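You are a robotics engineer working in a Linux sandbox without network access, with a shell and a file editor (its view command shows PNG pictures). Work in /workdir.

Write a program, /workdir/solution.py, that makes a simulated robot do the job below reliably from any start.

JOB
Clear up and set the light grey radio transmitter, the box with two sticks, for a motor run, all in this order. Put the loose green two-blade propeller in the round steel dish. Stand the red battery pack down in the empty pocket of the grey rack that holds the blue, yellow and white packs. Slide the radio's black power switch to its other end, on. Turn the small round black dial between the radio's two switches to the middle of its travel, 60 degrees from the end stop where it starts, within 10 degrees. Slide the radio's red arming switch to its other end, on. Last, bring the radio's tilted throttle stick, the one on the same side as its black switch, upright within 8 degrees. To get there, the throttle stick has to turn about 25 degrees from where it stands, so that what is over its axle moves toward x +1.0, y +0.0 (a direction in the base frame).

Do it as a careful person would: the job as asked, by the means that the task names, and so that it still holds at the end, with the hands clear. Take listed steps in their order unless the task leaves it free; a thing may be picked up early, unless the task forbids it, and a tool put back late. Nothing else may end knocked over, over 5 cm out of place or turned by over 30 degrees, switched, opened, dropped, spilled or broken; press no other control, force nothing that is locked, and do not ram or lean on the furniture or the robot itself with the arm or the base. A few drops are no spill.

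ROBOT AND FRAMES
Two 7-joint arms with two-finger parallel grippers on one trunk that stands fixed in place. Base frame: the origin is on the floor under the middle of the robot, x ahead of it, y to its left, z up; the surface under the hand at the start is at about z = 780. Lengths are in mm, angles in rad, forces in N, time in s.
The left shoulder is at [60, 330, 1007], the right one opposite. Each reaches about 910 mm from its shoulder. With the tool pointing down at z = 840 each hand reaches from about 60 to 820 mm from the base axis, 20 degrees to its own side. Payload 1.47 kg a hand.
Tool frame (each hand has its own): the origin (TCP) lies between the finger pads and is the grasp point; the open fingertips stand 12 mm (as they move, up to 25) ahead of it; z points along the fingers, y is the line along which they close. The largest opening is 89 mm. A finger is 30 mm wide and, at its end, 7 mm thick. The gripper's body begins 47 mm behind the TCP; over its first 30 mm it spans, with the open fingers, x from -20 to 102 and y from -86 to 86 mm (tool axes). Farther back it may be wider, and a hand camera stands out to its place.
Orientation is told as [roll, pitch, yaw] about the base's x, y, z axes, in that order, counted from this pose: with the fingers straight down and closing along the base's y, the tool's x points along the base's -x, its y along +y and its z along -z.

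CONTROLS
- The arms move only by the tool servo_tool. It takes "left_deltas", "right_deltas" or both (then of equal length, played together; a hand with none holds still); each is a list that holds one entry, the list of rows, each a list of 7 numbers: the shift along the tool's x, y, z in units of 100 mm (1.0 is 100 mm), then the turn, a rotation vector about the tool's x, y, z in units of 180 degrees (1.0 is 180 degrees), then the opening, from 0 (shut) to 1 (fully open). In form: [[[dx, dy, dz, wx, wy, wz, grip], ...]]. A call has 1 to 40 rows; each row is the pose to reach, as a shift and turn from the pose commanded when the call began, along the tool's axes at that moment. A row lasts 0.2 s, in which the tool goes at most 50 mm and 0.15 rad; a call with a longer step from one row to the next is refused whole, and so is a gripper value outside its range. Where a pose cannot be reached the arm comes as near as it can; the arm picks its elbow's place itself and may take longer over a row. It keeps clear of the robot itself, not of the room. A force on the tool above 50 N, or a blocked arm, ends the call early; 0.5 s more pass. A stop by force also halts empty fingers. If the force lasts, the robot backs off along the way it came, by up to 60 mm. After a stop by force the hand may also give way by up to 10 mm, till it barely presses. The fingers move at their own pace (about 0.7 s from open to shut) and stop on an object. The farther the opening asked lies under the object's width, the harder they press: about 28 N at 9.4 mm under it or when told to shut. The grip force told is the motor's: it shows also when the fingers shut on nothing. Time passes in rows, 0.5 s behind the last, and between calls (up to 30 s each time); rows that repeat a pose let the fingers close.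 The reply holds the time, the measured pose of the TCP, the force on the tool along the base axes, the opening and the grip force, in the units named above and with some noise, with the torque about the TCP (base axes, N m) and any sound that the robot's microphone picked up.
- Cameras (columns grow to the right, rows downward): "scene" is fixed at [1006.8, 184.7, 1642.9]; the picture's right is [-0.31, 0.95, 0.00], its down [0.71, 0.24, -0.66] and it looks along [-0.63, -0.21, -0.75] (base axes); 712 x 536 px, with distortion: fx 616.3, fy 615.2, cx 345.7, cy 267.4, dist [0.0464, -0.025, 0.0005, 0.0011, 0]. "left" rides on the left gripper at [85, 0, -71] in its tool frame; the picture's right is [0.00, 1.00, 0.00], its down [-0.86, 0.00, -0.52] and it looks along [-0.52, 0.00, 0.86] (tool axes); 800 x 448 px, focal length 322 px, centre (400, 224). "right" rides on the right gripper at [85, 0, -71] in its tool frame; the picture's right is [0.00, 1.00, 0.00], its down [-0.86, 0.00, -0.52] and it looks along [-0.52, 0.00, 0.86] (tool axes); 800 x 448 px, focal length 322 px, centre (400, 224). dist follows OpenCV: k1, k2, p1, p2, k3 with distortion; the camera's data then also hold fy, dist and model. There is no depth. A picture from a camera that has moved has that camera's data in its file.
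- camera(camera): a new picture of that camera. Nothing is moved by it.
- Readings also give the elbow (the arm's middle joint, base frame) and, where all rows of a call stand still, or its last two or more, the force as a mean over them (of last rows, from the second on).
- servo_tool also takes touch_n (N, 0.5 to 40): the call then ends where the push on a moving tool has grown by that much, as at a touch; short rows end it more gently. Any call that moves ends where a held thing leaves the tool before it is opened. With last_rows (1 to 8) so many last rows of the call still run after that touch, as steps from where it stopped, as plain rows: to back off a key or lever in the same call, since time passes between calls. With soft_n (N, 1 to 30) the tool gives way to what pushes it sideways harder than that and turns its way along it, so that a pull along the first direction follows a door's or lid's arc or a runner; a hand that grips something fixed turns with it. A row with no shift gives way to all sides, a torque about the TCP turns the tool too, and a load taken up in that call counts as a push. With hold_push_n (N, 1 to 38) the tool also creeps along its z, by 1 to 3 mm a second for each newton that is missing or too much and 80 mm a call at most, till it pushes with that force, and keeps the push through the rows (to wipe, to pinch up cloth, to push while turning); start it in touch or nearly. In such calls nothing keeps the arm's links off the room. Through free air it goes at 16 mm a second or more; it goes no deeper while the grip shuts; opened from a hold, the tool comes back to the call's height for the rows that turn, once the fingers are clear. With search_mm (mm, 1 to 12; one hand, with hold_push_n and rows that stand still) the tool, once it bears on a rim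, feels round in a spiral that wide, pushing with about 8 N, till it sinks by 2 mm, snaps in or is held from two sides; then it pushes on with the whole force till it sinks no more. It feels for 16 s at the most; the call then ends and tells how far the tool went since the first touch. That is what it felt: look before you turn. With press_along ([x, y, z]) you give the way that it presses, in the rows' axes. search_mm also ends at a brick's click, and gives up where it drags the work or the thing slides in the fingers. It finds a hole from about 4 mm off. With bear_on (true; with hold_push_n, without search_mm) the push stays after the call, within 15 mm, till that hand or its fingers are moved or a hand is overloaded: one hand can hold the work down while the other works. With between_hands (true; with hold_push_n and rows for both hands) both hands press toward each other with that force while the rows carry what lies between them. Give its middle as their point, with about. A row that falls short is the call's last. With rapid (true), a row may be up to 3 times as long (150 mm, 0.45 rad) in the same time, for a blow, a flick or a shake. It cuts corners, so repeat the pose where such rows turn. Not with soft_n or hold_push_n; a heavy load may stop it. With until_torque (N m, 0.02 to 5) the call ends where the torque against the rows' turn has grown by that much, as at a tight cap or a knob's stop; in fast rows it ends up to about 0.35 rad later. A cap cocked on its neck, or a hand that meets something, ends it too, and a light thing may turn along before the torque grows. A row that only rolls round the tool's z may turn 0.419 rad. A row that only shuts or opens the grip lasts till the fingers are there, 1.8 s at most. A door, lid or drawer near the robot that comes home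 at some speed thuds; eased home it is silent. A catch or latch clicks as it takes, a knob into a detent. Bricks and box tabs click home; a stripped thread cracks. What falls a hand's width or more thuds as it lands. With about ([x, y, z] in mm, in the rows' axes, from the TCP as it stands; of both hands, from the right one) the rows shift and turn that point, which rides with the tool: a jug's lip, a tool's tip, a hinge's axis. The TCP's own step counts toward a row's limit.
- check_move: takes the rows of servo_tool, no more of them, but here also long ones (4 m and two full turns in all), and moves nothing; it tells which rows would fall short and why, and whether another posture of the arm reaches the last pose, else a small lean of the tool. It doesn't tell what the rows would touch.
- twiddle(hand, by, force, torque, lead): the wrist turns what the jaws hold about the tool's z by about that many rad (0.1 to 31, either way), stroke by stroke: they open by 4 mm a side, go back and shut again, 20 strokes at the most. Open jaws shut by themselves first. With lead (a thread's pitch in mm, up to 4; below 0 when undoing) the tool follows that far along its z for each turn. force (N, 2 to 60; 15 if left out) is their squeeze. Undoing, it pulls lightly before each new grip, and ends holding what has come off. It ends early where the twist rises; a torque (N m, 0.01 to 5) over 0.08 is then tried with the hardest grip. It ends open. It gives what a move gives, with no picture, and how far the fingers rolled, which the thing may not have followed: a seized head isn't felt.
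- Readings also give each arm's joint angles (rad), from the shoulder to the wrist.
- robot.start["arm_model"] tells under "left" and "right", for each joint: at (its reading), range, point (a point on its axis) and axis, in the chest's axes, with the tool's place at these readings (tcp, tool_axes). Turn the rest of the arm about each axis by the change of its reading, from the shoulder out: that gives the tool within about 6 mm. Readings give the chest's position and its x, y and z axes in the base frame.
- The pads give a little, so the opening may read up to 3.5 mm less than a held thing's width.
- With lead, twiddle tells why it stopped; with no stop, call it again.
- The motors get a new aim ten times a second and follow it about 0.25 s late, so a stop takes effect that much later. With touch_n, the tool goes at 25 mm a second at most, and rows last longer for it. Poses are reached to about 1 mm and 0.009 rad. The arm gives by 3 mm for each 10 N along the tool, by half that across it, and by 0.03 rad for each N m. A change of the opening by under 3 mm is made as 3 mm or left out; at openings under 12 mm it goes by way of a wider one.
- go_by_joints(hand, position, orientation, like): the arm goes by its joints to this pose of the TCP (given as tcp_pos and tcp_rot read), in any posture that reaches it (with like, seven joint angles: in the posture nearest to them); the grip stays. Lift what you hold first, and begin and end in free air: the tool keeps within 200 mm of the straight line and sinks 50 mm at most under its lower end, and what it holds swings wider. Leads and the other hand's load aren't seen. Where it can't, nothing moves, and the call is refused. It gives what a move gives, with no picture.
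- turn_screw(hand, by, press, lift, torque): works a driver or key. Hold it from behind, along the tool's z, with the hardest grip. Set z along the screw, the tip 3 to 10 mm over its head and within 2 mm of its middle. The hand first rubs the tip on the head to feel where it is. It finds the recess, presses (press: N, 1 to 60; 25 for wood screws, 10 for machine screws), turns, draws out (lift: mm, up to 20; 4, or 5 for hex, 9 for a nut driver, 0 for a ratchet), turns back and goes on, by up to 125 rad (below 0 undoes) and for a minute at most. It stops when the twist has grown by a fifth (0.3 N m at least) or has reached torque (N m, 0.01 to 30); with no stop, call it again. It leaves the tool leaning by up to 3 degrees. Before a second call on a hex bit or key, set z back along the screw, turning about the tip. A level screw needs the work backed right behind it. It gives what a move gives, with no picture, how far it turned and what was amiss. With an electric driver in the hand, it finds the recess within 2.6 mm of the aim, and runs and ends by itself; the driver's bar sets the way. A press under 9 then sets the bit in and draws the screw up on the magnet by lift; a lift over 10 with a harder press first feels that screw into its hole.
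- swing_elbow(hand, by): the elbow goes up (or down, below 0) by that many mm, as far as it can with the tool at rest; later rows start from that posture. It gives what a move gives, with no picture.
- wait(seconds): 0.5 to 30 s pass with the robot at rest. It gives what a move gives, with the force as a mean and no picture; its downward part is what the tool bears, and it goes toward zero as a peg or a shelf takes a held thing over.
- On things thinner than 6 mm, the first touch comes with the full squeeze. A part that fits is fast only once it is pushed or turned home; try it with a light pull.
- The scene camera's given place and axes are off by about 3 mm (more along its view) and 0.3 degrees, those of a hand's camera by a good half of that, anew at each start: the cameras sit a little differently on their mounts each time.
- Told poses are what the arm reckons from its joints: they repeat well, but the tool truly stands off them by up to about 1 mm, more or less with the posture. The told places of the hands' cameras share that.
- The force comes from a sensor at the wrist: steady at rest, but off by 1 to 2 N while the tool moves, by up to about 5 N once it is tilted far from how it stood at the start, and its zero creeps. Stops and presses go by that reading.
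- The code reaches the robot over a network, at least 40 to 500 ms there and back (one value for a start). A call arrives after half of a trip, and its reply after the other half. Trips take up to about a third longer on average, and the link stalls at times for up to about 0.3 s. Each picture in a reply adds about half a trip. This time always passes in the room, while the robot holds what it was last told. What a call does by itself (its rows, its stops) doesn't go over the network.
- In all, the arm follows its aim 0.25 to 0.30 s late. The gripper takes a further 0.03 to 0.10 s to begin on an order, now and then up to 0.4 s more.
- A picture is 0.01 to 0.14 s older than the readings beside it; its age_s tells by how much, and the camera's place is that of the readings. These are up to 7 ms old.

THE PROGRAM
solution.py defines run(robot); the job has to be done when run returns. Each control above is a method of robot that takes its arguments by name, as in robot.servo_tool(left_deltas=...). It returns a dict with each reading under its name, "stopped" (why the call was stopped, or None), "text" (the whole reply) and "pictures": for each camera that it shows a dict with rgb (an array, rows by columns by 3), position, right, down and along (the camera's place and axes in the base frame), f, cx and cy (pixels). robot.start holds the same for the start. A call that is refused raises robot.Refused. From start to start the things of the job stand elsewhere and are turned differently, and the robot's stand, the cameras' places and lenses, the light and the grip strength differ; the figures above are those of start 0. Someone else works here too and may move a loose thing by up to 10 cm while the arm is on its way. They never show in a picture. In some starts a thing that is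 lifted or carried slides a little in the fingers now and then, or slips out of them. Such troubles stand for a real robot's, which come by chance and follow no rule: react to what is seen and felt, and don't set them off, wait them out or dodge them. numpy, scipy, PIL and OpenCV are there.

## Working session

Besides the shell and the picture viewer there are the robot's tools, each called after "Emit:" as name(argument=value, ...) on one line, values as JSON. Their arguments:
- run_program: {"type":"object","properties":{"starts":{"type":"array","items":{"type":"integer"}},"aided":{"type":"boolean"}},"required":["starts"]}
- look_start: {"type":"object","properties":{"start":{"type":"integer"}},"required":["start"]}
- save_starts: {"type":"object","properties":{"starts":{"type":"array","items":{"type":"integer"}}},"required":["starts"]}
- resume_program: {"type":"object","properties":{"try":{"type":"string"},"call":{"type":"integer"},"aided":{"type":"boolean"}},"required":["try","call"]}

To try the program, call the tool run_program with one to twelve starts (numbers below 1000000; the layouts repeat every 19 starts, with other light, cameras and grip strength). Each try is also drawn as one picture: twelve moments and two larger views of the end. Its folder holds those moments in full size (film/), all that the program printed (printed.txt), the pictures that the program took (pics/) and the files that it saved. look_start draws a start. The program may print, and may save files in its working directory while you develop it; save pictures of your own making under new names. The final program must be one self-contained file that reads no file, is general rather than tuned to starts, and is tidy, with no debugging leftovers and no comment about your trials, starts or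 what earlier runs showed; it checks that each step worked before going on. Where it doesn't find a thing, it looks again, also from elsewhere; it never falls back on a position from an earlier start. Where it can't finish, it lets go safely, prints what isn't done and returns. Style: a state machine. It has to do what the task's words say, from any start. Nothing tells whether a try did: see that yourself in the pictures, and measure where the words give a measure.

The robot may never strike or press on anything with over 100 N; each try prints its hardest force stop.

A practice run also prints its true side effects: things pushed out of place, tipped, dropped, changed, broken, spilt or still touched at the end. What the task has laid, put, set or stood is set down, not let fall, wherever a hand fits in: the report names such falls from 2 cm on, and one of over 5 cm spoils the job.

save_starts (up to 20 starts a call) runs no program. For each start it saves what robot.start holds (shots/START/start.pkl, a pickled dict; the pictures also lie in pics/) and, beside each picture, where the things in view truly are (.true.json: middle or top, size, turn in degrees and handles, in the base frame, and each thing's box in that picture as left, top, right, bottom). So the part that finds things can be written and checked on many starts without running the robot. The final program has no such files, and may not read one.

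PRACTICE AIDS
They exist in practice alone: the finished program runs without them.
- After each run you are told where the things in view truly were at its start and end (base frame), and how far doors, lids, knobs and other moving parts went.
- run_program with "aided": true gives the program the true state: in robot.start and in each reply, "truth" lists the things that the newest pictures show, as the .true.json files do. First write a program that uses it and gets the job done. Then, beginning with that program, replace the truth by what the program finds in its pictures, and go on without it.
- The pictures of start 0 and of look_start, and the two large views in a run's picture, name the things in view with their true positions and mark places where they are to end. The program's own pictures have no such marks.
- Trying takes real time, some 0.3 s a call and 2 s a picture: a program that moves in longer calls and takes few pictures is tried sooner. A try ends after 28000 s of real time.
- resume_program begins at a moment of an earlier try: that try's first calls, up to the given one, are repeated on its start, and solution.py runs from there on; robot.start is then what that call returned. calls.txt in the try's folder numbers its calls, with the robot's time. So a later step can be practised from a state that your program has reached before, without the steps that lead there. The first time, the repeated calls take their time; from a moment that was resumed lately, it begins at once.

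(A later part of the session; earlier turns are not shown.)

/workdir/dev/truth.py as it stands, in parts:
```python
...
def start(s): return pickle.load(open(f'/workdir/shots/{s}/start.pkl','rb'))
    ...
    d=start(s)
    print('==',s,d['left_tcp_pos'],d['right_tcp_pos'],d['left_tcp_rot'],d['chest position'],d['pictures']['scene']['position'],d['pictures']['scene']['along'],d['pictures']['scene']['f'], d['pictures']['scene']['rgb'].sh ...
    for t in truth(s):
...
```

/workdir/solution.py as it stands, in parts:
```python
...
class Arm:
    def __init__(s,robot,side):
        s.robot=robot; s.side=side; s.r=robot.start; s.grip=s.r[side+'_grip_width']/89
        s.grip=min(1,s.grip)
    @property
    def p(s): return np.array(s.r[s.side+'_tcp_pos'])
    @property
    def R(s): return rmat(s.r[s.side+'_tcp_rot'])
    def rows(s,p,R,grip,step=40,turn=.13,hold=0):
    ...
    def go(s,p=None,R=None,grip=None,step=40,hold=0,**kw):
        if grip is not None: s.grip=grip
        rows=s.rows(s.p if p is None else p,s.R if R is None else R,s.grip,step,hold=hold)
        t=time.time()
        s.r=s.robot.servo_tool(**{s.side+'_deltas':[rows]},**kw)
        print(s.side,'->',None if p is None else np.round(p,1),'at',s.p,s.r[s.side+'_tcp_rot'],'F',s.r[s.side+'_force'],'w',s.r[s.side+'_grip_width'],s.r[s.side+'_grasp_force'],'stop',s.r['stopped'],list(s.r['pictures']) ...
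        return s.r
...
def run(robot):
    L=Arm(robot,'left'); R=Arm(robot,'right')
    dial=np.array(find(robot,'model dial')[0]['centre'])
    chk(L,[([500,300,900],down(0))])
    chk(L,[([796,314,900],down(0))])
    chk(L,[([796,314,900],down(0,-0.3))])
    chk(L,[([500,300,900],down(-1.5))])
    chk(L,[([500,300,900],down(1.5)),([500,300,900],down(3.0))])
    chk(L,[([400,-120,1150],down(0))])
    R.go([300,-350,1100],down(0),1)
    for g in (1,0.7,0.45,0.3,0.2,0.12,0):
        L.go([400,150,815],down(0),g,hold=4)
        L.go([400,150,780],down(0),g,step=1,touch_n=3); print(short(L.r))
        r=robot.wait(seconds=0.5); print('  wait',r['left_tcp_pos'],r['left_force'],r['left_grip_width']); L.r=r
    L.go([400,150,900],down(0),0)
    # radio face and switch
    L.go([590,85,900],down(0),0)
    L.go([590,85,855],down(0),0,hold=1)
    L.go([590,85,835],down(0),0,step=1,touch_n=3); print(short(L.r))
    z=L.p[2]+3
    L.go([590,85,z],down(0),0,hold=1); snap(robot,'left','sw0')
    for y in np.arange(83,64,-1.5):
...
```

View /workdir/dev/a.jpg

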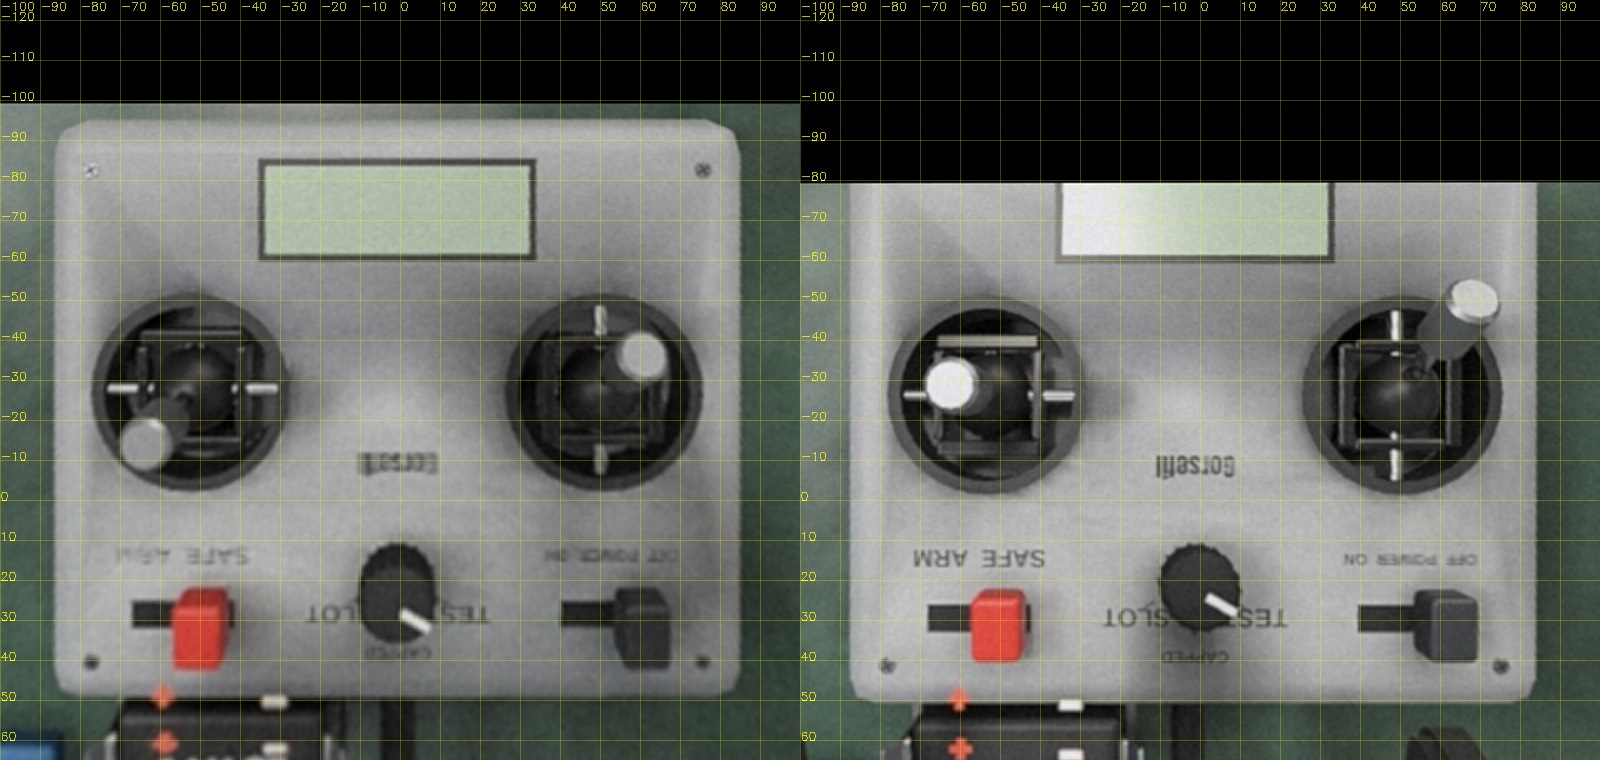

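View /workdir/dev/b.jpg

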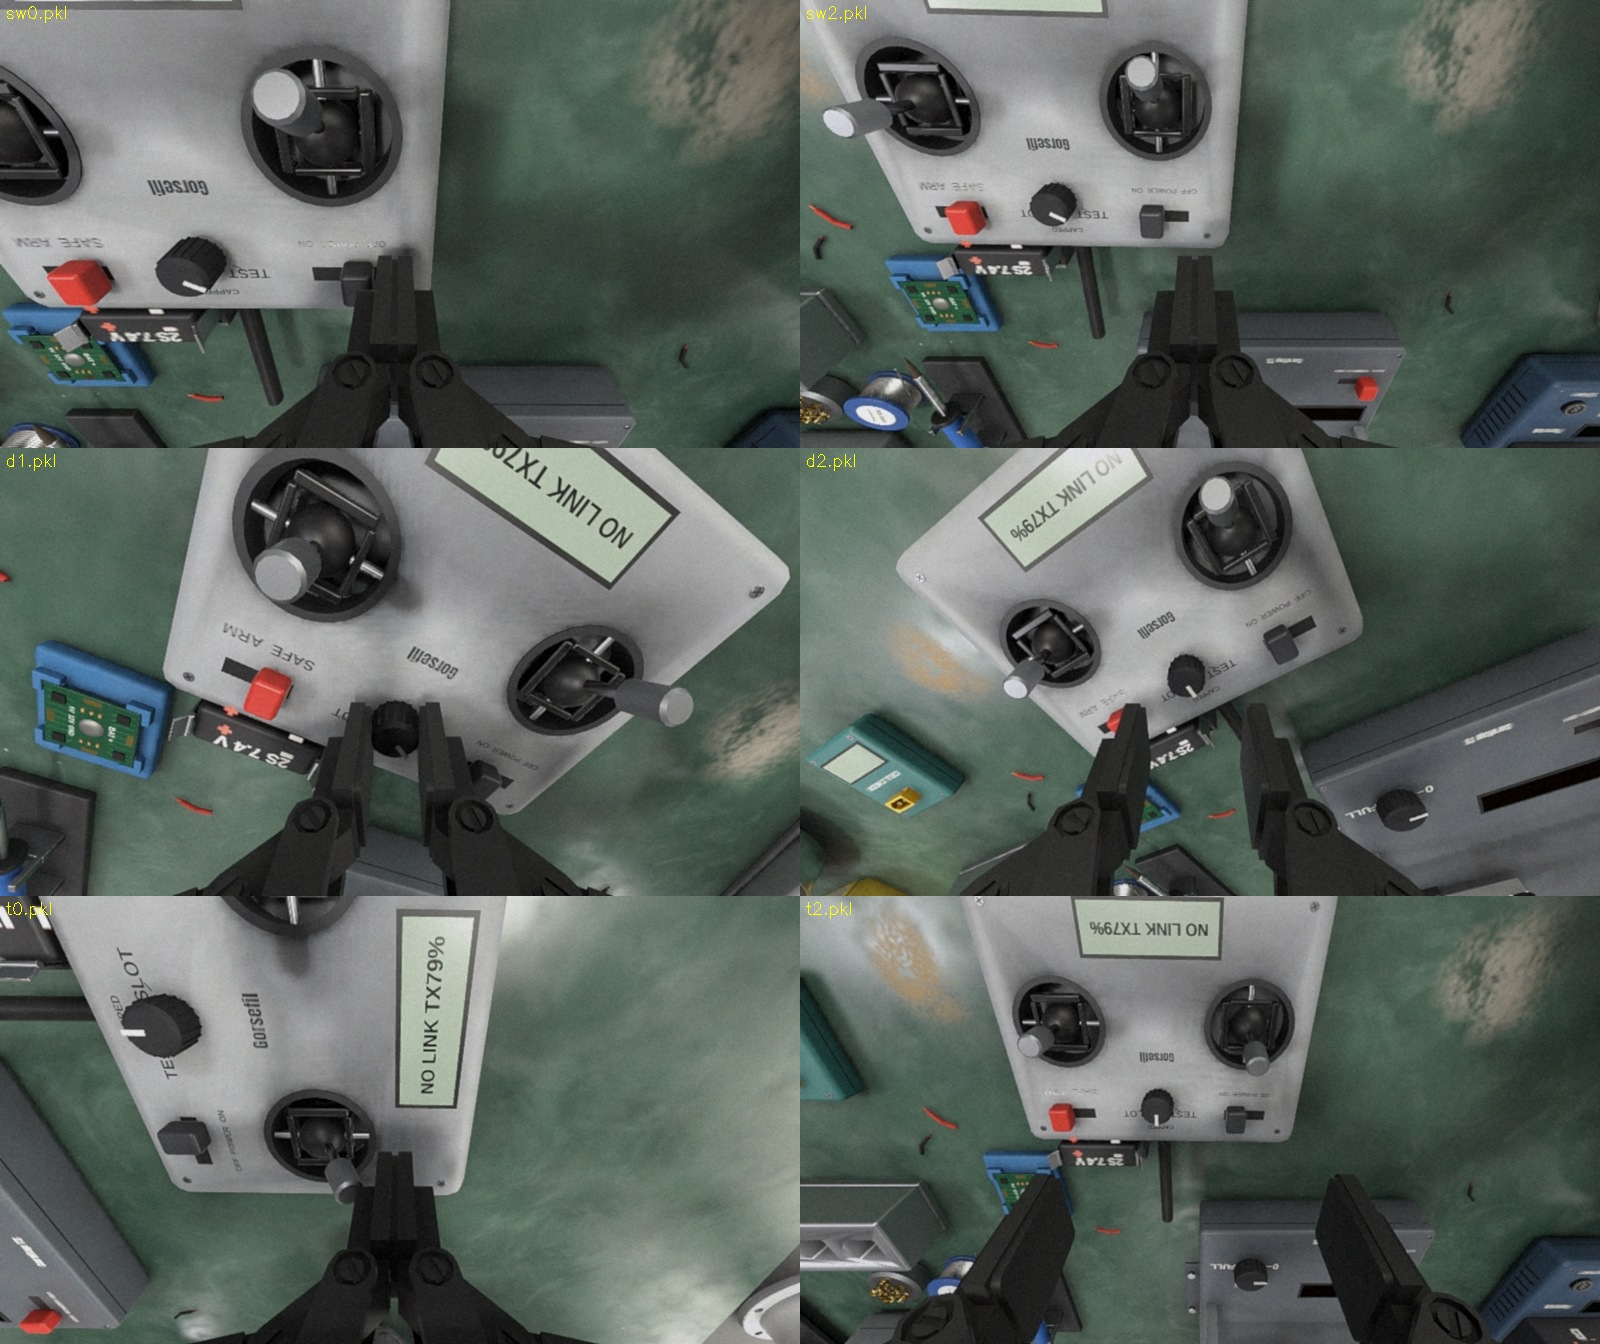

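```bash
cd /workdir; cat > dev/aided.py <<'E'
import numpy as np, pickle, json, time
from scipy.spatial.transform import Rotation as Rot
R0=np.diag([-1.,1.,-1.]); TAU=2*np.pi
def axes(yaw,lean=0.): return Rot.from_euler('xyz',[0,-lean,yaw]).as_matrix()@R0
class Hand:
    def __init__(s,robot,side):
        s.robot=robot; s.side=side; s.r=robot.start; s.opening=89.
        s.sh=np.array(robot.start['arm_model'][side]['point'][0])+robot.start['chest position']
        s.sync()
    def sync(s):
        s.p=np.array(s.r[s.side+'_tcp_pos']); rpy=s.r[s.side+'_tcp_rot']
        s.R=Rot.from_euler('xyz',rpy).as_matrix()@R0; s.lean=-rpy[1]
        s.yaw=s.unwrap(s.p,rpy[2]) if not hasattr(s,'yaw') else s.yaw+(rpy[2]-s.yaw+np.pi)%TAU-np.pi
    @property
    def at(s): return np.array(s.r[s.side+'_tcp_pos'])
    def az(s,p): return np.arctan2(p[1]-s.sh[1],p[0]-s.sh[0])
    def unwrap(s,p,yaw): return s.az(p)+(yaw-s.az(p))%TAU
    def phi(s,p,yaw): return (yaw-s.az(p))%TAU
    def slack(s,p,yaw,lean):
        z=axes(yaw,lean)[:,2]; d=p-247*z-s.sh; a=d@z; r=np.linalg.norm(d-a*z)
        return 649-np.hypot(a,r-76)
    def cost(s,p,yaw,lean):
        f=s.phi(p,yaw)
        return max(0,30-s.slack(p,yaw,lean))+100*max(0,0.45-min(f,TAU-f))+20*abs(lean)+100*max(0,lean-.2)+abs(s.unwrap(p,yaw)-s.yaw)
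    def go(s,p=None,yaw=None,lean=None,opening=None,step=40,hold=1,tag='',**kw):
        p=s.p if p is None else np.array(p,float); yaw=s.yaw if yaw is None else s.unwrap(p,yaw); lean=s.lean if lean is None else lean
        if opening is not None: s.opening=opening
        n=max(1,int(np.ceil(max(np.linalg.norm(p-s.p)/step,np.hypot(yaw-s.yaw,lean-s.lean)/.13))))
        path=[(s.p+(p-s.p)*k/n,s.yaw+(yaw-s.yaw)*k/n,s.lean+(lean-s.lean)*k/n) for k in range(1,n+1)]
        path+=[path[-1]]*hold
        for i in range(0,len(path),40):
            part=path[i:i+40]
            rows=[[float(x) for x in [*(s.R.T@(q-s.p)/100),*(Rot.from_matrix(s.R.T@axes(y,l)).as_rotvec()/np.pi),min(1,s.opening/89)]] for q,y,l in part]
            s.r=s.robot.servo_tool(**{s.side+'_deltas':[rows]},**kw)
            q,y,l=part[-1]; err=s.at-q
            extra=[x for x in s.r['text'].split('\n') if not x.startswith(('left_','right_','chest','time_s')) and 'joints allow' not in x]
            print(tag,s.side,np.round(q,1),round(np.degrees(y)),round(np.degrees(l)),'err',np.round(err,1),'F',s.r[s.side+'_force'],'w',s.r[s.side+'_grip_width'],s.r[s.side+'_grasp_force'],'t',s.r['time_s'],extra)
            if s.r['stopped'] or np.linalg.norm(err)>6:
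                if s.r['stopped'] and 'as much as' in s.r['stopped'] and np.linalg.norm(q-s.p)>1:
                    u=(q-s.p)/np.linalg.norm(q-s.p); s.p=s.p+u*((s.at-s.p)@u)
                else:
                    s.yaw=y; s.sync(); print('   joints',s.r[s.side+'_joint angles'])
                return False
            s.p,s.yaw,s.lean,s.R=q,y,l,axes(y,l)
        return True
    def look(s,name):
        global N
        r=s.robot.camera(camera=s.side); N+=1
        d=dict(r); d['reading']={k:v for k,v in s.r.items() if k not in('truth','pictures')}; d['side']=s.side
        pickle.dump(d,open(f'{N:02d}_{name}.pkl','wb')); note(r); return r
N=0; T={}
def note(r):
    for t in r['truth']:
        n=t['name']
        if n=='flight pack':
            if t['centre'][2]<819 or t['tilt']>3 or t['centre'][2]>825: n='red'
            else: continue
        c=t.get('centre',t.get('top'))
        if n in T and np.linalg.norm(np.subtract(c,T[n].get('centre',T[n].get('top'))))>3: print('  MOVED',n,T[n].get('centre',T[n].get('top')),T[n].get('yaw'),'->',c,t.get('yaw'),t.get('tilt'))
        T[n]=t
def pos(n): return np.array(T[n].get('centre',T[n].get('top')))
def yawof(n): return np.radians(T[n]['yaw'])
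def xy(p,z): return np.array([p[0],p[1],z])
def run(robot):
    note(robot.start)
    L=Hand(robot,'left'); R=Hand(robot,'right')
    L.go([330,330,1100],0.6); P='two-blade test propeller'
    for attempt in range(3):
        for k in range(3):
            p=pos(P); y=min((yawof(P),yawof(P)+np.pi),key=lambda y:R.cost(xy(p,830),y,0))
            if k==0 and attempt==0: R.go(xy(p,1050),y,0,89); R.look('prop_far')
            R.go(xy(p,890),y,0,40,tag='prop hover'); R.look('prop')
            if np.linalg.norm(pos(P)-p)<3: break
        R.go(xy(p,825)); R.look('prop_low')
        R.go(xy(p,807),step=4,touch_n=5); R.go(opening=0,hold=3,tag='grip')
        R.go(xy(p,880),step=20); R.look('prop_held')
        if R.r['right_grip_width']<4: R.go(opening=40); continue
        d=pos('dish'); y=min(R.yaw+np.arange(-3,4)*0.4,key=lambda y:R.cost(xy(d,900),y,0))
        R.go(xy(d,900),y,step=25); R.look('dish'); d=pos('dish')
        R.go(xy(d,850),step=25); R.look('dish_low'); d=pos('dish')
        if R.r['right_grip_width']<4: R.go(xy(d,950),opening=89); R.look('lost'); continue
        R.go(xy(d,822)); R.go(xy(d,800),step=2,touch_n=3,tag='dish touch'); R.go(opening=30,hold=2); R.go(xy(d,900)); R.go(opening=89); R.look('dish_done')
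        break
    R.go(xy(R.p,1100)); R.go([330,-330,1100],-0.6)
    for attempt in range(3):
        for k in range(3):
            p=pos('red'); q=pos('first rack pocket'); ry=yawof('first rack pocket'); py=yawof('red')
            c=[(L.cost(xy(p,860),py+a,l)+L.cost(xy(q,900),ry+b,l),py+a,ry+b,l) for a in(0,np.pi) for b in(0,np.pi) for l in(0,.15,-.15,.3,-.3)]
            _,y,y2,l=min(c); z=axes(y,l)[:,2]; g=xy(p,838)
            if k==0 and attempt==0: L.go(xy(p,1050),y,0,89); L.look('pack_far')
            L.go(g-z*80,y,l,89,tag='pack hover'); L.look('pack')
            if np.linalg.norm(pos('red')-p)<3: break
        if T['red']['tilt']>5: print('LYING'); break
        L.go(g,step=5,touch_n=6,opening=70); L.look('pack_low')
        if np.linalg.norm(pos('red')-p)>3: L.go(g-z*80); continue
        L.go(opening=0,hold=4,tag='grip'); L.look('pack_gripped')
        L.go(xy(g,935),step=20); L.look('pack_held')
        if L.r['left_grip_width']<20: L.go(opening=89); L.look('lost'); continue
        h=np.array([np.cos(y2),np.sin(y2),0])
        L.go(xy(q-h*35,935),y2,step=25); L.look('rack'); q=pos('first rack pocket'); y2+=(yawof('first rack pocket')-y2+np.pi/2)%np.pi-np.pi/2
        if L.r['left_grip_width']<20: L.go(opening=89); L.look('lost'); continue
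        L.go(xy(q,935),y2,step=25); L.go(xy(q,880),step=20); L.look('rack_low')
        L.go(xy(q,835),step=3,touch_n=5,tag='insert'); L.look('inserted'); L.go(opening=60,hold=2); L.go(L.p-L.R[:,2]*90); L.go(opening=89); L.look('pack_done')
        break
    d=pos('model dial'); H=L if d[1]>-20 else R
    if H is R: L.go(xy(L.p,1100)); L.go([330,330,1100],0.6,0)
    else: L.go(xy(L.p,1000))
    H.go(xy(d-[60,0,0],960),0,0,89); H.look('radio_far')
    def slide(name):
        p=pos(name); l=min((0,.1,.2),key=lambda l:H.cost(xy(p,900),0,l)); z=axes(0,l)[:,2]
        def tcp(dy,h): return xy(p+[0,dy,0],h+15*np.sin(l))-25*z
        H.go(tcp(17,875),0,l,0,hold=3); H.look('sw_hover'); p=pos(name)
        H.go(tcp(17,840)); H.go(tcp(17,820),step=2,touch_n=3,tag='face touch'); print('  face at',(H.at+25*z)[2]-15*np.sin(l))
        H.go(tcp(17,826.5)); H.go(tcp(1.5,826.5),step=2,tag='slide'); H.go(tcp(6,826.5)); H.go(tcp(6,875)); H.look('sw_done'); print(T[name]['now'])
    slide('radio power switch')
    p=pos('model dial')
    _,y,l=min((H.cost(xy(p,900),y,l)+H.cost(xy(p,900),y-np.pi/3,l),y,l) for y in np.arange(12)*np.pi/6 for l in(0,.1,-.1,.2,-.2))
    def tcp(y,h): return xy(p,h+10*abs(np.sin(l)))-25*axes(y,l)[:,2]
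    H.go(tcp(y,875),y,l,34); H.look('dial_hover'); H.go(tcp(y,827),step=5,touch_n=5); H.go(opening=13,hold=3,tag='grip')
    H.go(tcp(y-np.pi/6,827),y-np.pi/6,hold=0);H.go(tcp(y-np.pi/3,827),y-np.pi/3,tag='turn'); H.go(opening=34,hold=2); H.go(tcp(y-np.pi/3,875)); H.look('dial_done'); print(T['model dial']['now'])
    slide('arming switch')
    p=np.array(T['throttle stick']['pivot'])
    H.go(xy(p-[50,0,0],905),0,0); H.look('thr_hover'); H.go(xy(p-[50,0,0],873),step=5,touch_n=4)
    H.go(xy(p-[20.5,0,0],873),step=2,tag='push'); H.go(xy(p-[30,0,0],873)); H.go(xy(p-[30,0,0],920)); H.look('thr_done'); print(T['throttle stick']['now'])
    H.go(xy(d-[60,0,0],940),0,0,89); H.look('radio_done')
E
cp dev/aided.py solution.py
```

```text
(no output)
```

Emit:
run_program(starts=[0,5,12], aided=true)

```text
start 0: the program ran to its end; ended at 110 s after 83 calls; force stops 0; side effects: none; picture: runs/004_start0/film.png
truly, at the start (base frame, mm): two-blade test propeller middle [280.0, -336.0, 786.0], turned -67.0 degrees; dish top [535.0, -450.0, 794.0], turned -90.0 degrees; flight pack middle [445.0, 331.0, 816.0], turned 179.0 degrees; first rack pocket top [522.0, 340.0, 786.0], turned 29.0 degrees; radio power switch middle [590.0, 70.0, 828.0], slid to 0.0 (shut 0.0, open 12.0); model dial middle [580.0, 10.0, 830.0], turned to -60.0 degrees (shut -60.0, open 60.0); arming switch middle [590.0, -38.0, 828.0], slid to 0.0 (shut 0.0, open 12.0); throttle stick middle [521.0, 62.0, 846.0], turned to -25.0 degrees (shut -25.0, open 25.0); yaw gimbal middle [534.0, 62.0, 818.0], turned to 0.0 degrees (shut -25.0, open 25.0); roll stick middle [534.0, -42.0, 849.0], turned to 0.0 degrees (shut -25.0, open 25.0); pitch gimbal middle [534.0, -42.0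, 818.0], turned to -0.0 degrees (shut -25.0, open 25.0); flight pack middle [575.0, 369.0, 822.0], turned 29.0 degrees; radio transmitter middle [583.0, 10.0, 804.0], turned -90.0 degrees; alcohol spray bottle trigger middle [260.0, -469.0, 960.0], turned to -0.0 degrees (shut 0.0, open 20.0); cell checker middle [550.0, -250.0, 794.0], turned -90.0 degrees
truly, at the end (base frame, mm): two-blade test propeller middle [536.0, -449.0, 800.0], turned -67.0 degrees; dish top [535.0, -450.0, 794.0], turned -90.0 degrees; flight pack middle [522.0, 339.0, 822.0], turned 29.0 degrees; first rack pocket top [522.0, 340.0, 786.0], turned 29.0 degrees; radio power switch middle [590.0, 58.0, 828.0], slid to 12.0 (shut 0.0, open 12.0); model dial middle [580.0, 10.0, 830.0], turned to 0.0 degrees (shut -60.0, open 60.0); arming switch middle [590.0, -50.0, 828.0], slid to 12.0 (shut 0.0, open 12.0); throttle stick middle [533.0, 62.0, 849.0], turned to -1.3 degrees (shut -25.0, open 25.0); roll stick middle [534.0, -42.0, 849.0], turned to -0.0 degrees (shut -25.0, open 25.0); pitch gimbal middle [534.0, -42.0, 818.0], turned to -0.0 degrees (shut -25.0, open 25.0); yaw gimbal middle [534.0, 62.0, 818.0], turned to -0.1 degrees (shut -25.0, open 25.0); radio transmitter middle [583.0, 10.0, 804.0], turned -90.0 degrees; radio battery middle [626.0, -35.0, 803.0], turned -90.0 degrees; alcohol spray bottle trigger middle [260.0, -469.0, 960.0], turned to -0.0 degrees (shut 0.0, open 20.0); power board middle [685.0, -120.0, 794.0], turned 0.0 degrees; board holder middle [685.0, -120.0, 787.0], turned 0.0 degrees
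truly, parts that move: radio power switch slides from 0 (shut) to 12 (open) mm: 0 at the start, 0 to 12 on the way, 12 at the end; model dial turns from -60 (shut) to 60 (open) degrees: -60 at the start, -60 to 0.1 on the way, 0 at the end; arming switch slides from 0 (shut) to 12 (open) mm: 0 at the start, 0 to 12 on the way, 12 at the end; throttle stick turns from -25 (shut) to 25 (open) degrees: -25 at the start, -25 to -1.3 on the way, -1.3 at the end; yaw gimbal turns from -25 (shut) to 25 (open) degrees: 0 at the start, -0.1 to 0 on the way, -0.1 at the end; roll stick turns from -25 (shut) to 25 (open) degrees: 0 at the start, 0 to 0 on the way, -0 at the end; pitch gimbal turns from -25 (shut) to 25 (open) degrees: -0 at the start, -0 to -0 on the way, -0 at the end; alcohol spray bottle trigger turns from 0 (shut) to 20 (open) degrees: -0 at the start, -0 to -0 on the way, -0 at the end
 0.1] F [0.2, 0.4, 0.2] w 0.0 22.8 t 72.5 []
 left [590.  76. 900.] 0 0 err [-0.7  0.2 -0.1] F [-0.1, 0.5, -0.2] w 0.0 22.3 t 73.7 []
  MOVED radio power switch [590.0, 70.0, 828.0] None -> [590.0, 58.0, 828.0] None None
12.0
 left [580.  10. 900.] 60 0 err [-0.3 -0.4 -0.4] F [-0.7, 0.6, -0.1] w 34.0 0.0 t 76.4 []
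 left [580.  10. 852.] 60 0 err [-0.6 -0.2 -0.3] F [0.1, 0.2, 0.1] w 34.0 0.0 t 79.3 []
grip left [580.  10. 852.] 60 0 err [-0.4 -0.3 -0.2] F [0.3, 0.6, 0.6] w 18.0 13.5 t 81.1 []
 left [580.  10. 852.] 30 0 err [-0.9  0.2 -0.2] F [-1.2, 1.1, 0.4] w 18.0 13.2 t 82.8 []
turn left [580.  10. 852.] 0 0 err [-1.   1.  -0.3] F [-1.8, 2.4, 0.5] w 18.0 12.7 t 84.6 ['heard: click']
 left [580.  10. 852.] 0 0 err [-0.8 -0.2 -0.4] F [-0.2, 0.4, 0.2] w 33.7 0.1 t 86.0 []
 left [580.  10. 900.] 0 0 err [-0.5  0.  -0.2] F [0.2, 0.5, 0.3] w 33.7 0.1 t 87.2 []
0.1
 left [590. -21. 900.] 0 0 err [-0.9  0.2 -0.3] F [0.2, 0.4, 0.2] w 0.0 22.6 t 88.8 []
  MOVED wire offcut [698.0, 282.0, 781.0] 15.0 -> [618.0, -174.0, 781.0] 35.0 0
 left [590. -21. 865.] 0 0 err [-0.9  0.3 -1. ] F [-0.2, 0.5, 0.2] w 0.0 22.9 t 89.9 []
face touch left [590. -21. 845.] 0 0 err [-0.5 -0.2  4.5] F [0.2, 0.5, 1.1] w 0.0 22.8 t 92.4 ["stopped in row 10 (left hand): the force on the tool changed by as much as was asked; the commanded pose now lies on the row's line, as far along as the tool got"]
  face at 824.5
 left [590.  -21.  851.5] 0 0 err [-0.9 -0.4  0.4] F [-0.2, 0.6, 0.3] w 0.0 22.4 t 93.5 []
slide left [590.  -36.5 851.5] 0 0 err [-0.5 -0.2  0. ] F [-0.4, 0.5, 0.0] w 0.0 22.7 t 95.9 ['heard: click']
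 left [590.  -32.  851.5] 0 0 err [-1.  -0.3 -0.1] F [0.2, 0.2, 0.0] w 0.0 23.1 t 96.9 []
 left [590. -32. 900.] 0 0 err [-0.7 -0.3 -0.3] F [-0.1, 0.6, 0.2] w 0.0 22.0 t 98.1 []
  MOVED arming switch [590.0, -38.0, 828.0] None -> [590.0, -50.0, 828.0] None None
12.0
 left [484.  62. 905.] 0 0 err [-0.3  0.4 -0.2] F [-0.1, 0.5, 0.2] w 0.0 22.5 t 99.9 []
 left [484.  62. 873.] 0 0 err [-0.7 -0.1  0.1] F [0.2, 0.5, 0.3] w 0.0 22.8 t 102.2 []
push left [513.5  62.  873. ] 0 0 err [-0.5 -0.3  0.6] F [-0.1, 0.5, 0.0] w 0.0 22.7 t 106.0 []
 left [504.  62. 873.] 0 0 err [-0.8 -0.3  0.5] F [-0.2, 0.8, 0.1] w 0.0 23.1 t 107.1 []
 left [504.  62. 920.] 0 0 err [-1.1  0.1  0.5] F [-0.2, 0.1, -0.4] w 0.0 22.9 t 108.3 []
  MOVED throttle stick [521.0, 62.0, 846.0] None -> [533.0, 62.0, 849.0] None None
-1.3
 left [520.  10. 940.] 0 0 err [-1.2 -0.1  0.1] F [0.0, 0.7, -0.3] w 88.7 0.1 t 109.6 []

start 5: the program ran to its end; ended at 104 s after 79 calls; force stops 0; side effects: pack was dropped, not set down; picture: runs/004_start5/film.png
truly, at the start (base frame, mm): two-blade test propeller middle [235.0, -286.0, 786.0], turned 116.0 degrees; dish top [526.0, -530.0, 794.0], turned 89.0 degrees; flight pack middle [399.0, 74.0, 816.0], turned 171.0 degrees; first rack pocket top [448.0, 249.0, 786.0], turned 66.0 degrees; radio power switch middle [590.0, 20.0, 828.0], slid to 0.0 (shut 0.0, open 12.0); model dial middle [580.0, -40.0, 830.0], turned to -60.0 degrees (shut -60.0, open 60.0); arming switch middle [590.0, -88.0, 828.0], slid to 0.0 (shut 0.0, open 12.0); throttle stick middle [521.0, 12.0, 846.0], turned to -25.0 degrees (shut -25.0, open 25.0); yaw gimbal middle [534.0, 12.0, 818.0], turned to 0.0 degrees (shut -25.0, open 25.0); flight pack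 middle [472.0, 304.0, 822.0], turned 66.0 degrees; roll stick middle [534.0, -92.0, 849.0], turned to 0.0 degrees (shut -25.0, open 25.0); radio transmitter middle [583.0, -40.0, 804.0], turned -90.0 degrees; pitch gimbal middle [534.0, -92.0, 818.0], turned to -0.0 degrees (shut -25.0, open 25.0); flight pack middle [496.0, 358.0, 822.0], turned 66.0 degrees; battery rack middle [484.0, 331.0, 794.0], turned 66.0 degrees; alcohol spray bottle trigger middle [260.0, -519.0, 960.0], turned to -0.0 degrees (shut 0.0, open 20.0)
truly, at the end (base frame, mm): two-blade test propeller middle [527.0, -530.0, 800.0], turned 116.0 degrees; dish top [526.0, -530.0, 794.0], turned 89.0 degrees; flight pack middle [432.0, 97.0, 796.0], turned 52.0 degrees; first rack pocket top [448.0, 249.0, 786.0], turned 66.0 degrees; radio power switch middle [590.0, 9.0, 828.0], slid to 12.0 (shut 0.0, open 12.0); model dial middle [580.0, -39.0, 830.0], turned to 0.3 degrees (shut -60.0, open 60.0); arming switch middle [590.0, -99.0, 828.0], slid to 12.0 (shut 0.0, open 12.0); throttle stick middle [536.0, 13.0, 849.0], turned to 3.4 degrees (shut -25.0, open 25.0); roll stick middle [534.0, -91.0, 849.0], turned to -0.0 degrees (shut -25.0, open 25.0); pitch gimbal middle [534.0, -91.0, 818.0], turned to 0.0 degrees (shut -25.0, open 25.0); yaw gimbal middle [534.0, 13.0, 818.0], turned to -0.2 degrees (shut -25.0, open 25.0); radio transmitter middle [583.0, -39.0, 804.0], turned -90.0 degrees; radio battery middle [627.0, -84.0, 803.0], turned -90.0 degrees; power board middle [685.0, -170.0, 794.0], turned 0.0 degrees; board holder middle [685.0, -170.0, 787.0], turned 0.0 degrees; wire offcut middle [618.0, -224.0, 781.0], turned 35.0 degrees
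truly, parts that move: radio power switch slides from 0 (shut) to 12 (open) mm: 0 at the start, 0 to 12 on the way, 12 at the end; model dial turns from -60 (shut) to 60 (open) degrees: -60 at the start, -60 to 0.4 on the way, 0.3 at the end; arming switch slides from 0 (shut) to 12 (open) mm: 0 at the start, 0 to 12 on the way, 12 at the end; throttle stick turns from -25 (shut) to 25 (open) degrees: -25 at the start, -25 to 3.4 on the way, 3.4 at the end; yaw gimbal turns from -25 (shut) to 25 (open) degrees: 0 at the start, -0.2 to 0 on the way, -0.2 at the end; roll stick turns from -25 (shut) to 25 (open) degrees: 0 at the start, 0 to 0 on the way, -0 at the end; pitch gimbal turns from -25 (shut) to 25 (open) degrees: -0 at the start, -0 to -0 on the way, 0 at the end; alcohol spray bottle trigger turns from 0 (shut) to 20 (open) degrees: -0 at the start, -0 to -0 on the way, -0 at the end
0 []
 right [590.  26. 900.] 360 0 err [ 1.   0.9 -0.1] F [0.2, 0.2, -0.2] w 0.0 18.3 t 67.2 []
  MOVED radio power switch [590.0, 20.0, 828.0] None -> [590.0, 8.0, 828.0] None None
12.0
 right [580. -40. 900.] 360 0 err [ 0.9 -0.2 -0.4] F [-0.2, 0.2, -0.1] w 34.1 0.0 t 68.6 []
 right [580. -40. 852.] 360 0 err [ 1.7  0.7 -0.5] F [0.1, 0.2, 0.1] w 34.1 0.0 t 71.6 []
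grip right [580. -40. 852.] 360 0 err [ 1.8  0.4 -0.4] F [0.0, -0.1, 0.3] w 18.0 11.8 t 73.6 []
 right [580. -40. 852.] 330 0 err [ 1.2 -0.6 -0.2] F [-0.3, -4.1, 1.5] w 18.0 11.7 t 75.2 []
turn right [580. -40. 852.] 300 0 err [ 0.5 -1.1 -0.4] F [0.2, -3.0, 1.1] w 18.0 11.9 t 77.1 ['heard: click']
 right [580. -40. 852.] 300 0 err [ 1.3  0.5 -0.2] F [0.0, 0.1, 0.1] w 33.6 0.1 t 78.5 []
 right [580. -40. 900.] 300 0 err [ 0.6  0.7 -0.3] F [0.3, 0.2, -0.1] w 33.6 0.1 t 79.8 []
0.4
 right [590. -70. 900.] 360 0 err [ 1.2  0.6 -0.5] F [0.2, 0.0, -0.1] w 0.0 19.6 t 83.0 []
  MOVED wire offcut [747.0, -110.0, 781.0] 70.0 -> [618.0, -224.0, 781.0] 35.0 0
 right [590. -70. 865.] 360 0 err [ 1.3  0.6 -1. ] F [0.5, 0.1, 0.0] w 0.0 19.5 t 84.1 []
face touch right [590. -70. 845.] 360 0 err [1.4 0.7 4.6] F [0.4, 0.1, 0.4] w 0.0 19.6 t 86.7 ["stopped in row 10 (right hand): the force on the tool changed by as much as was asked; the commanded pose now lies on the row's line, as far along as the tool got"]
  face at 824.6
 right [590.  -70.  851.5] 360 0 err [1.7 0.7 0.3] F [0.3, 0.1, 0.0] w 0.0 20.0 t 87.8 []
slide right [590.  -85.5 851.5] 360 0 err [ 0.9  0.3 -0.1] F [0.4, 0.2, 0.0] w 0.0 19.9 t 90.2 ['heard: click']
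 right [590.  -81.  851.5] 360 0 err [1.  0.3 0. ] F [0.3, 0.0, 0.1] w 0.0 20.1 t 91.3 []
 right [590. -81. 900.] 360 0 err [0.8 0.2 0. ] F [0.5, 0.0, -0.3] w 0.0 19.4 t 92.5 []
  MOVED arming switch [590.0, -87.0, 828.0] None -> [590.0, -99.0, 828.0] None None
12.0
 right [484.  13. 905.] 360 0 err [0.7 0.5 0. ] F [0.4, -0.1, 0.2] w 0.0 19.7 t 94.3 []
 right [484.  13. 873.] 360 0 err [ 1.   0.1 -0.4] F [0.4, 0.2, 0.1] w 0.0 19.5 t 96.6 []
push right [513.5  13.  873. ] 360 0 err [ 1.2  0.6 -0.5] F [-0.1, 0.0, 0.1] w 0.0 19.0 t 100.5 []
 right [504.  13. 873.] 360 0 err [ 1.3  0.  -0.4] F [0.4, 0.1, -0.1] w 0.0 19.6 t 101.5 []
 right [504.  13. 920.] 360 0 err [ 1.   0.4 -0.6] F [0.4, 0.3, -0.3] w 0.0 19.7 t 102.7 []
  MOVED throttle stick [521.0, 13.0, 846.0] None -> [536.0, 13.0, 849.0] None None
3.4
 right [520. -40. 940.] 360 0 err [ 1.1  0.  -0.6] F [0.2, 0.2, 0.1] w 88.8 0.0 t 104.1 []

start 12: the program ran to its end; ended at 137 s after 84 calls; force stops 0; side effects: none; picture: runs/004_start12/film.png
truly, at the start (base frame, mm): two-blade test propeller middle [514.0, -323.0, 786.0], turned 91.0 degrees; dish top [635.0, -500.0, 794.0], turned -90.0 degrees; flight pack middle [377.0, 405.0, 816.0], turned 148.0 degrees; first rack pocket top [796.0, 314.0, 786.0], turned 160.0 degrees; radio power switch middle [690.0, 20.0, 828.0], slid to 0.0 (shut 0.0, open 12.0); model dial middle [680.0, -40.0, 830.0], turned to -60.0 degrees (shut -60.0, open 60.0); arming switch middle [690.0, -88.0, 828.0], slid to 0.0 (shut 0.0, open 12.0); throttle stick middle [621.0, 12.0, 846.0], turned to -25.0 degrees (shut -25.0, open 25.0); alcohol spray bottle trigger middle [360.0, -519.0, 960.0], turned to -0.0 degrees (shut 0.0, open 20.0); yaw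 gimbal middle [634.0, 12.0, 818.0], turned to 0.0 degrees (shut -25.0, open 25.0); roll stick middle [634.0, -92.0, 849.0], turned to 0.0 degrees (shut -25.0, open 25.0)
truly, at the end (base frame, mm): two-blade test propeller middle [635.0, -500.0, 800.0], turned 91.0 degrees; dish top [635.0, -500.0, 794.0], turned -90.0 degrees; flight pack middle [797.0, 313.0, 822.0], turned 160.0 degrees; first rack pocket top [796.0, 314.0, 786.0], turned 160.0 degrees; radio power switch middle [690.0, 8.0, 828.0], slid to 12.0 (shut 0.0, open 12.0); model dial middle [680.0, -40.0, 830.0], turned to -0.1 degrees (shut -60.0, open 60.0); arming switch middle [690.0, -100.0, 828.0], slid to 12.0 (shut 0.0, open 12.0); throttle stick middle [635.0, 12.0, 849.0], turned to 0.4 degrees (shut -25.0, open 25.0); roll stick middle [634.0, -92.0, 849.0], turned to -0.0 degrees (shut -25.0, open 25.0); pitch gimbal middle [634.0, -92.0, 818.0], turned to 0.0 degrees (shut -25.0, open 25.0); yaw gimbal middle [634.0, 12.0, 818.0], turned to 0.1 degrees (shut -25.0, open 25.0); radio transmitter middle [683.0, -40.0, 804.0], turned -90.0 degrees; radio battery middle [727.0, -85.0, 803.0], turned -90.0 degrees; power board middle [785.0, -170.0, 794.0], turned 0.0 degrees; board holder middle [785.0, -170.0, 787.0], turned 0.0 degrees; wire offcut middle [718.0, -224.0, 781.0], turned 35.0 degrees
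truly, parts that move: radio power switch slides from 0 (shut) to 12 (open) mm: 0 at the start, 0 to 12 on the way, 12 at the end; model dial turns from -60 (shut) to 60 (open) degrees: -60 at the start, -60 to -0.1 on the way, -0.1 at the end; arming switch slides from 0 (shut) to 12 (open) mm: 0 at the start, 0 to 12 on the way, 12 at the end; throttle stick turns from -25 (shut) to 25 (open) degrees: -25 at the start, -25 to 0.4 on the way, 0.4 at the end; alcohol spray bottle trigger turns from 0 (shut) to 20 (open) degrees: -0 at the start, -0 to -0 on the way, -0 at the end; yaw gimbal turns from -25 (shut) to 25 (open) degrees: 0 at the start, 0 to 0.1 on the way, 0.1 at the end; roll stick turns from -25 (shut) to 25 (open) degrees: 0 at the start, 0 to 0 on the way, -0 at the end; pitch gimbal turns from -25 (shut) to 25 (open) degrees: -0 at the start, -0 to -0 on the way, 0 at the end
w 0.0 22.7 t 90.1 []
  MOVED radio power switch [690.0, 20.0, 828.0] None -> [690.0, 8.0, 828.0] None None
12.0
 right [680.  -42.5 900.9] 270 -6 err [-0.5 -1.4 -0.1] F [-0.3, -0.4, 0.0] w 34.1 0.1 t 94.0 []
 right [680.  -42.5 852.9] 270 -6 err [-0.6 -1.6 -0.5] F [-0.1, -0.6, 0.2] w 34.1 0.0 t 97.3 []
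grip right [680.  -42.5 852.9] 270 -6 err [-0.4 -1.7 -0.2] F [-0.3, -0.7, 0.8] w 17.9 16.3 t 99.7 []
 right [678.8 -42.2 852.9] 240 -6 err [-1.2 -1.3 -0.1] F [-1.4, -0.7, 1.2] w 17.9 16.5 t 101.5 []
turn right [677.8 -41.2 852.9] 210 -6 err [-0.9 -1.3 -0.2] F [-1.6, 1.9, 0.4] w 17.9 16.2 t 103.5 ['heard: click']
 right [677.8 -41.2 852.9] 210 -6 err [ 0.2 -1.8 -0.2] F [0.2, -0.4, 0.0] w 33.5 0.0 t 105.1 []
 right [677.8 -41.2 900.9] 210 -6 err [ 0.1 -1.3 -0.1] F [-0.1, -0.4, 0.4] w 33.5 0.0 t 106.5 []
-0.2
 right [690. -71. 900.] 360 0 err [-0.7 -2.  -0.4] F [-0.1, -0.3, 0.2] w 0.0 22.5 t 112.5 []
  MOVED wire offcut [847.0, -110.0, 781.0] 70.0 -> [718.0, -224.0, 781.0] 35.0 0
 right [690. -71. 865.] 360 0 err [-0.4 -1.9 -0.2] F [0.0, -0.4, 0.3] w 0.0 23.0 t 114.1 []
face touch right [690. -71. 845.] 360 0 err [-0.1 -1.7  4.5] F [0.0, -1.1, 1.2] w 0.0 23.0 t 117.0 ["stopped in row 11 (right hand): the force on the tool changed by as much as was asked; the commanded pose now lies on the row's line, as far along as the tool got"]
  face at 824.5
 right [690.  -71.  851.5] 360 0 err [ 0.  -2.   0.3] F [0.0, -0.8, 0.2] w 0.0 22.6 t 118.2 []
slide right [690.  -86.5 851.5] 360 0 err [ 0.1 -1.4 -0.2] F [0.3, 1.4, 0.0] w 0.0 22.9 t 120.8 ['heard: click']
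 right [690.  -82.  851.5] 360 0 err [-0.1 -1.9 -0.3] F [-0.3, -0.4, 0.3] w 0.0 22.7 t 122.0 []
 right [690. -82. 900.] 360 0 err [-0.3 -2.3  0.8] F [-0.5, 0.0, 0.1] w 0.0 22.1 t 123.4 []
  MOVED arming switch [690.0, -88.0, 828.0] None -> [690.0, -100.0, 828.0] None None
12.0
 right [584.  12. 905.] 360 0 err [ 0.  -0.9  0.1] F [-0.1, -0.4, 0.2] w 0.0 22.6 t 125.5 []
 right [584.  12. 873.] 360 0 err [ 0.6 -1.3 -0.3] F [-0.2, -0.5, 0.2] w 0.0 23.1 t 128.3 []
push right [613.5  12.  873. ] 360 0 err [ 0.2 -1.8 -0.2] F [-0.5, -0.2, 0.1] w 0.0 22.9 t 132.3 []
 right [604.  12. 873.] 360 0 err [ 0.5 -1.7 -0.4] F [0.3, -0.3, 0.4] w 0.0 22.5 t 133.5 []
 right [604.  12. 920.] 360 0 err [ 0.6 -1.2  0.1] F [0.0, -0.8, 0.2] w 0.0 23.6 t 134.8 []
  MOVED throttle stick [621.0, 12.0, 846.0] None -> [635.0, 12.0, 849.0] None None
0.4
 right [620. -40. 940.] 360 0 err [ 0.6 -1.7 -0.4] F [-0.2, -0.3, 0.2] w 88.9 0.1 t 136.6 []
```

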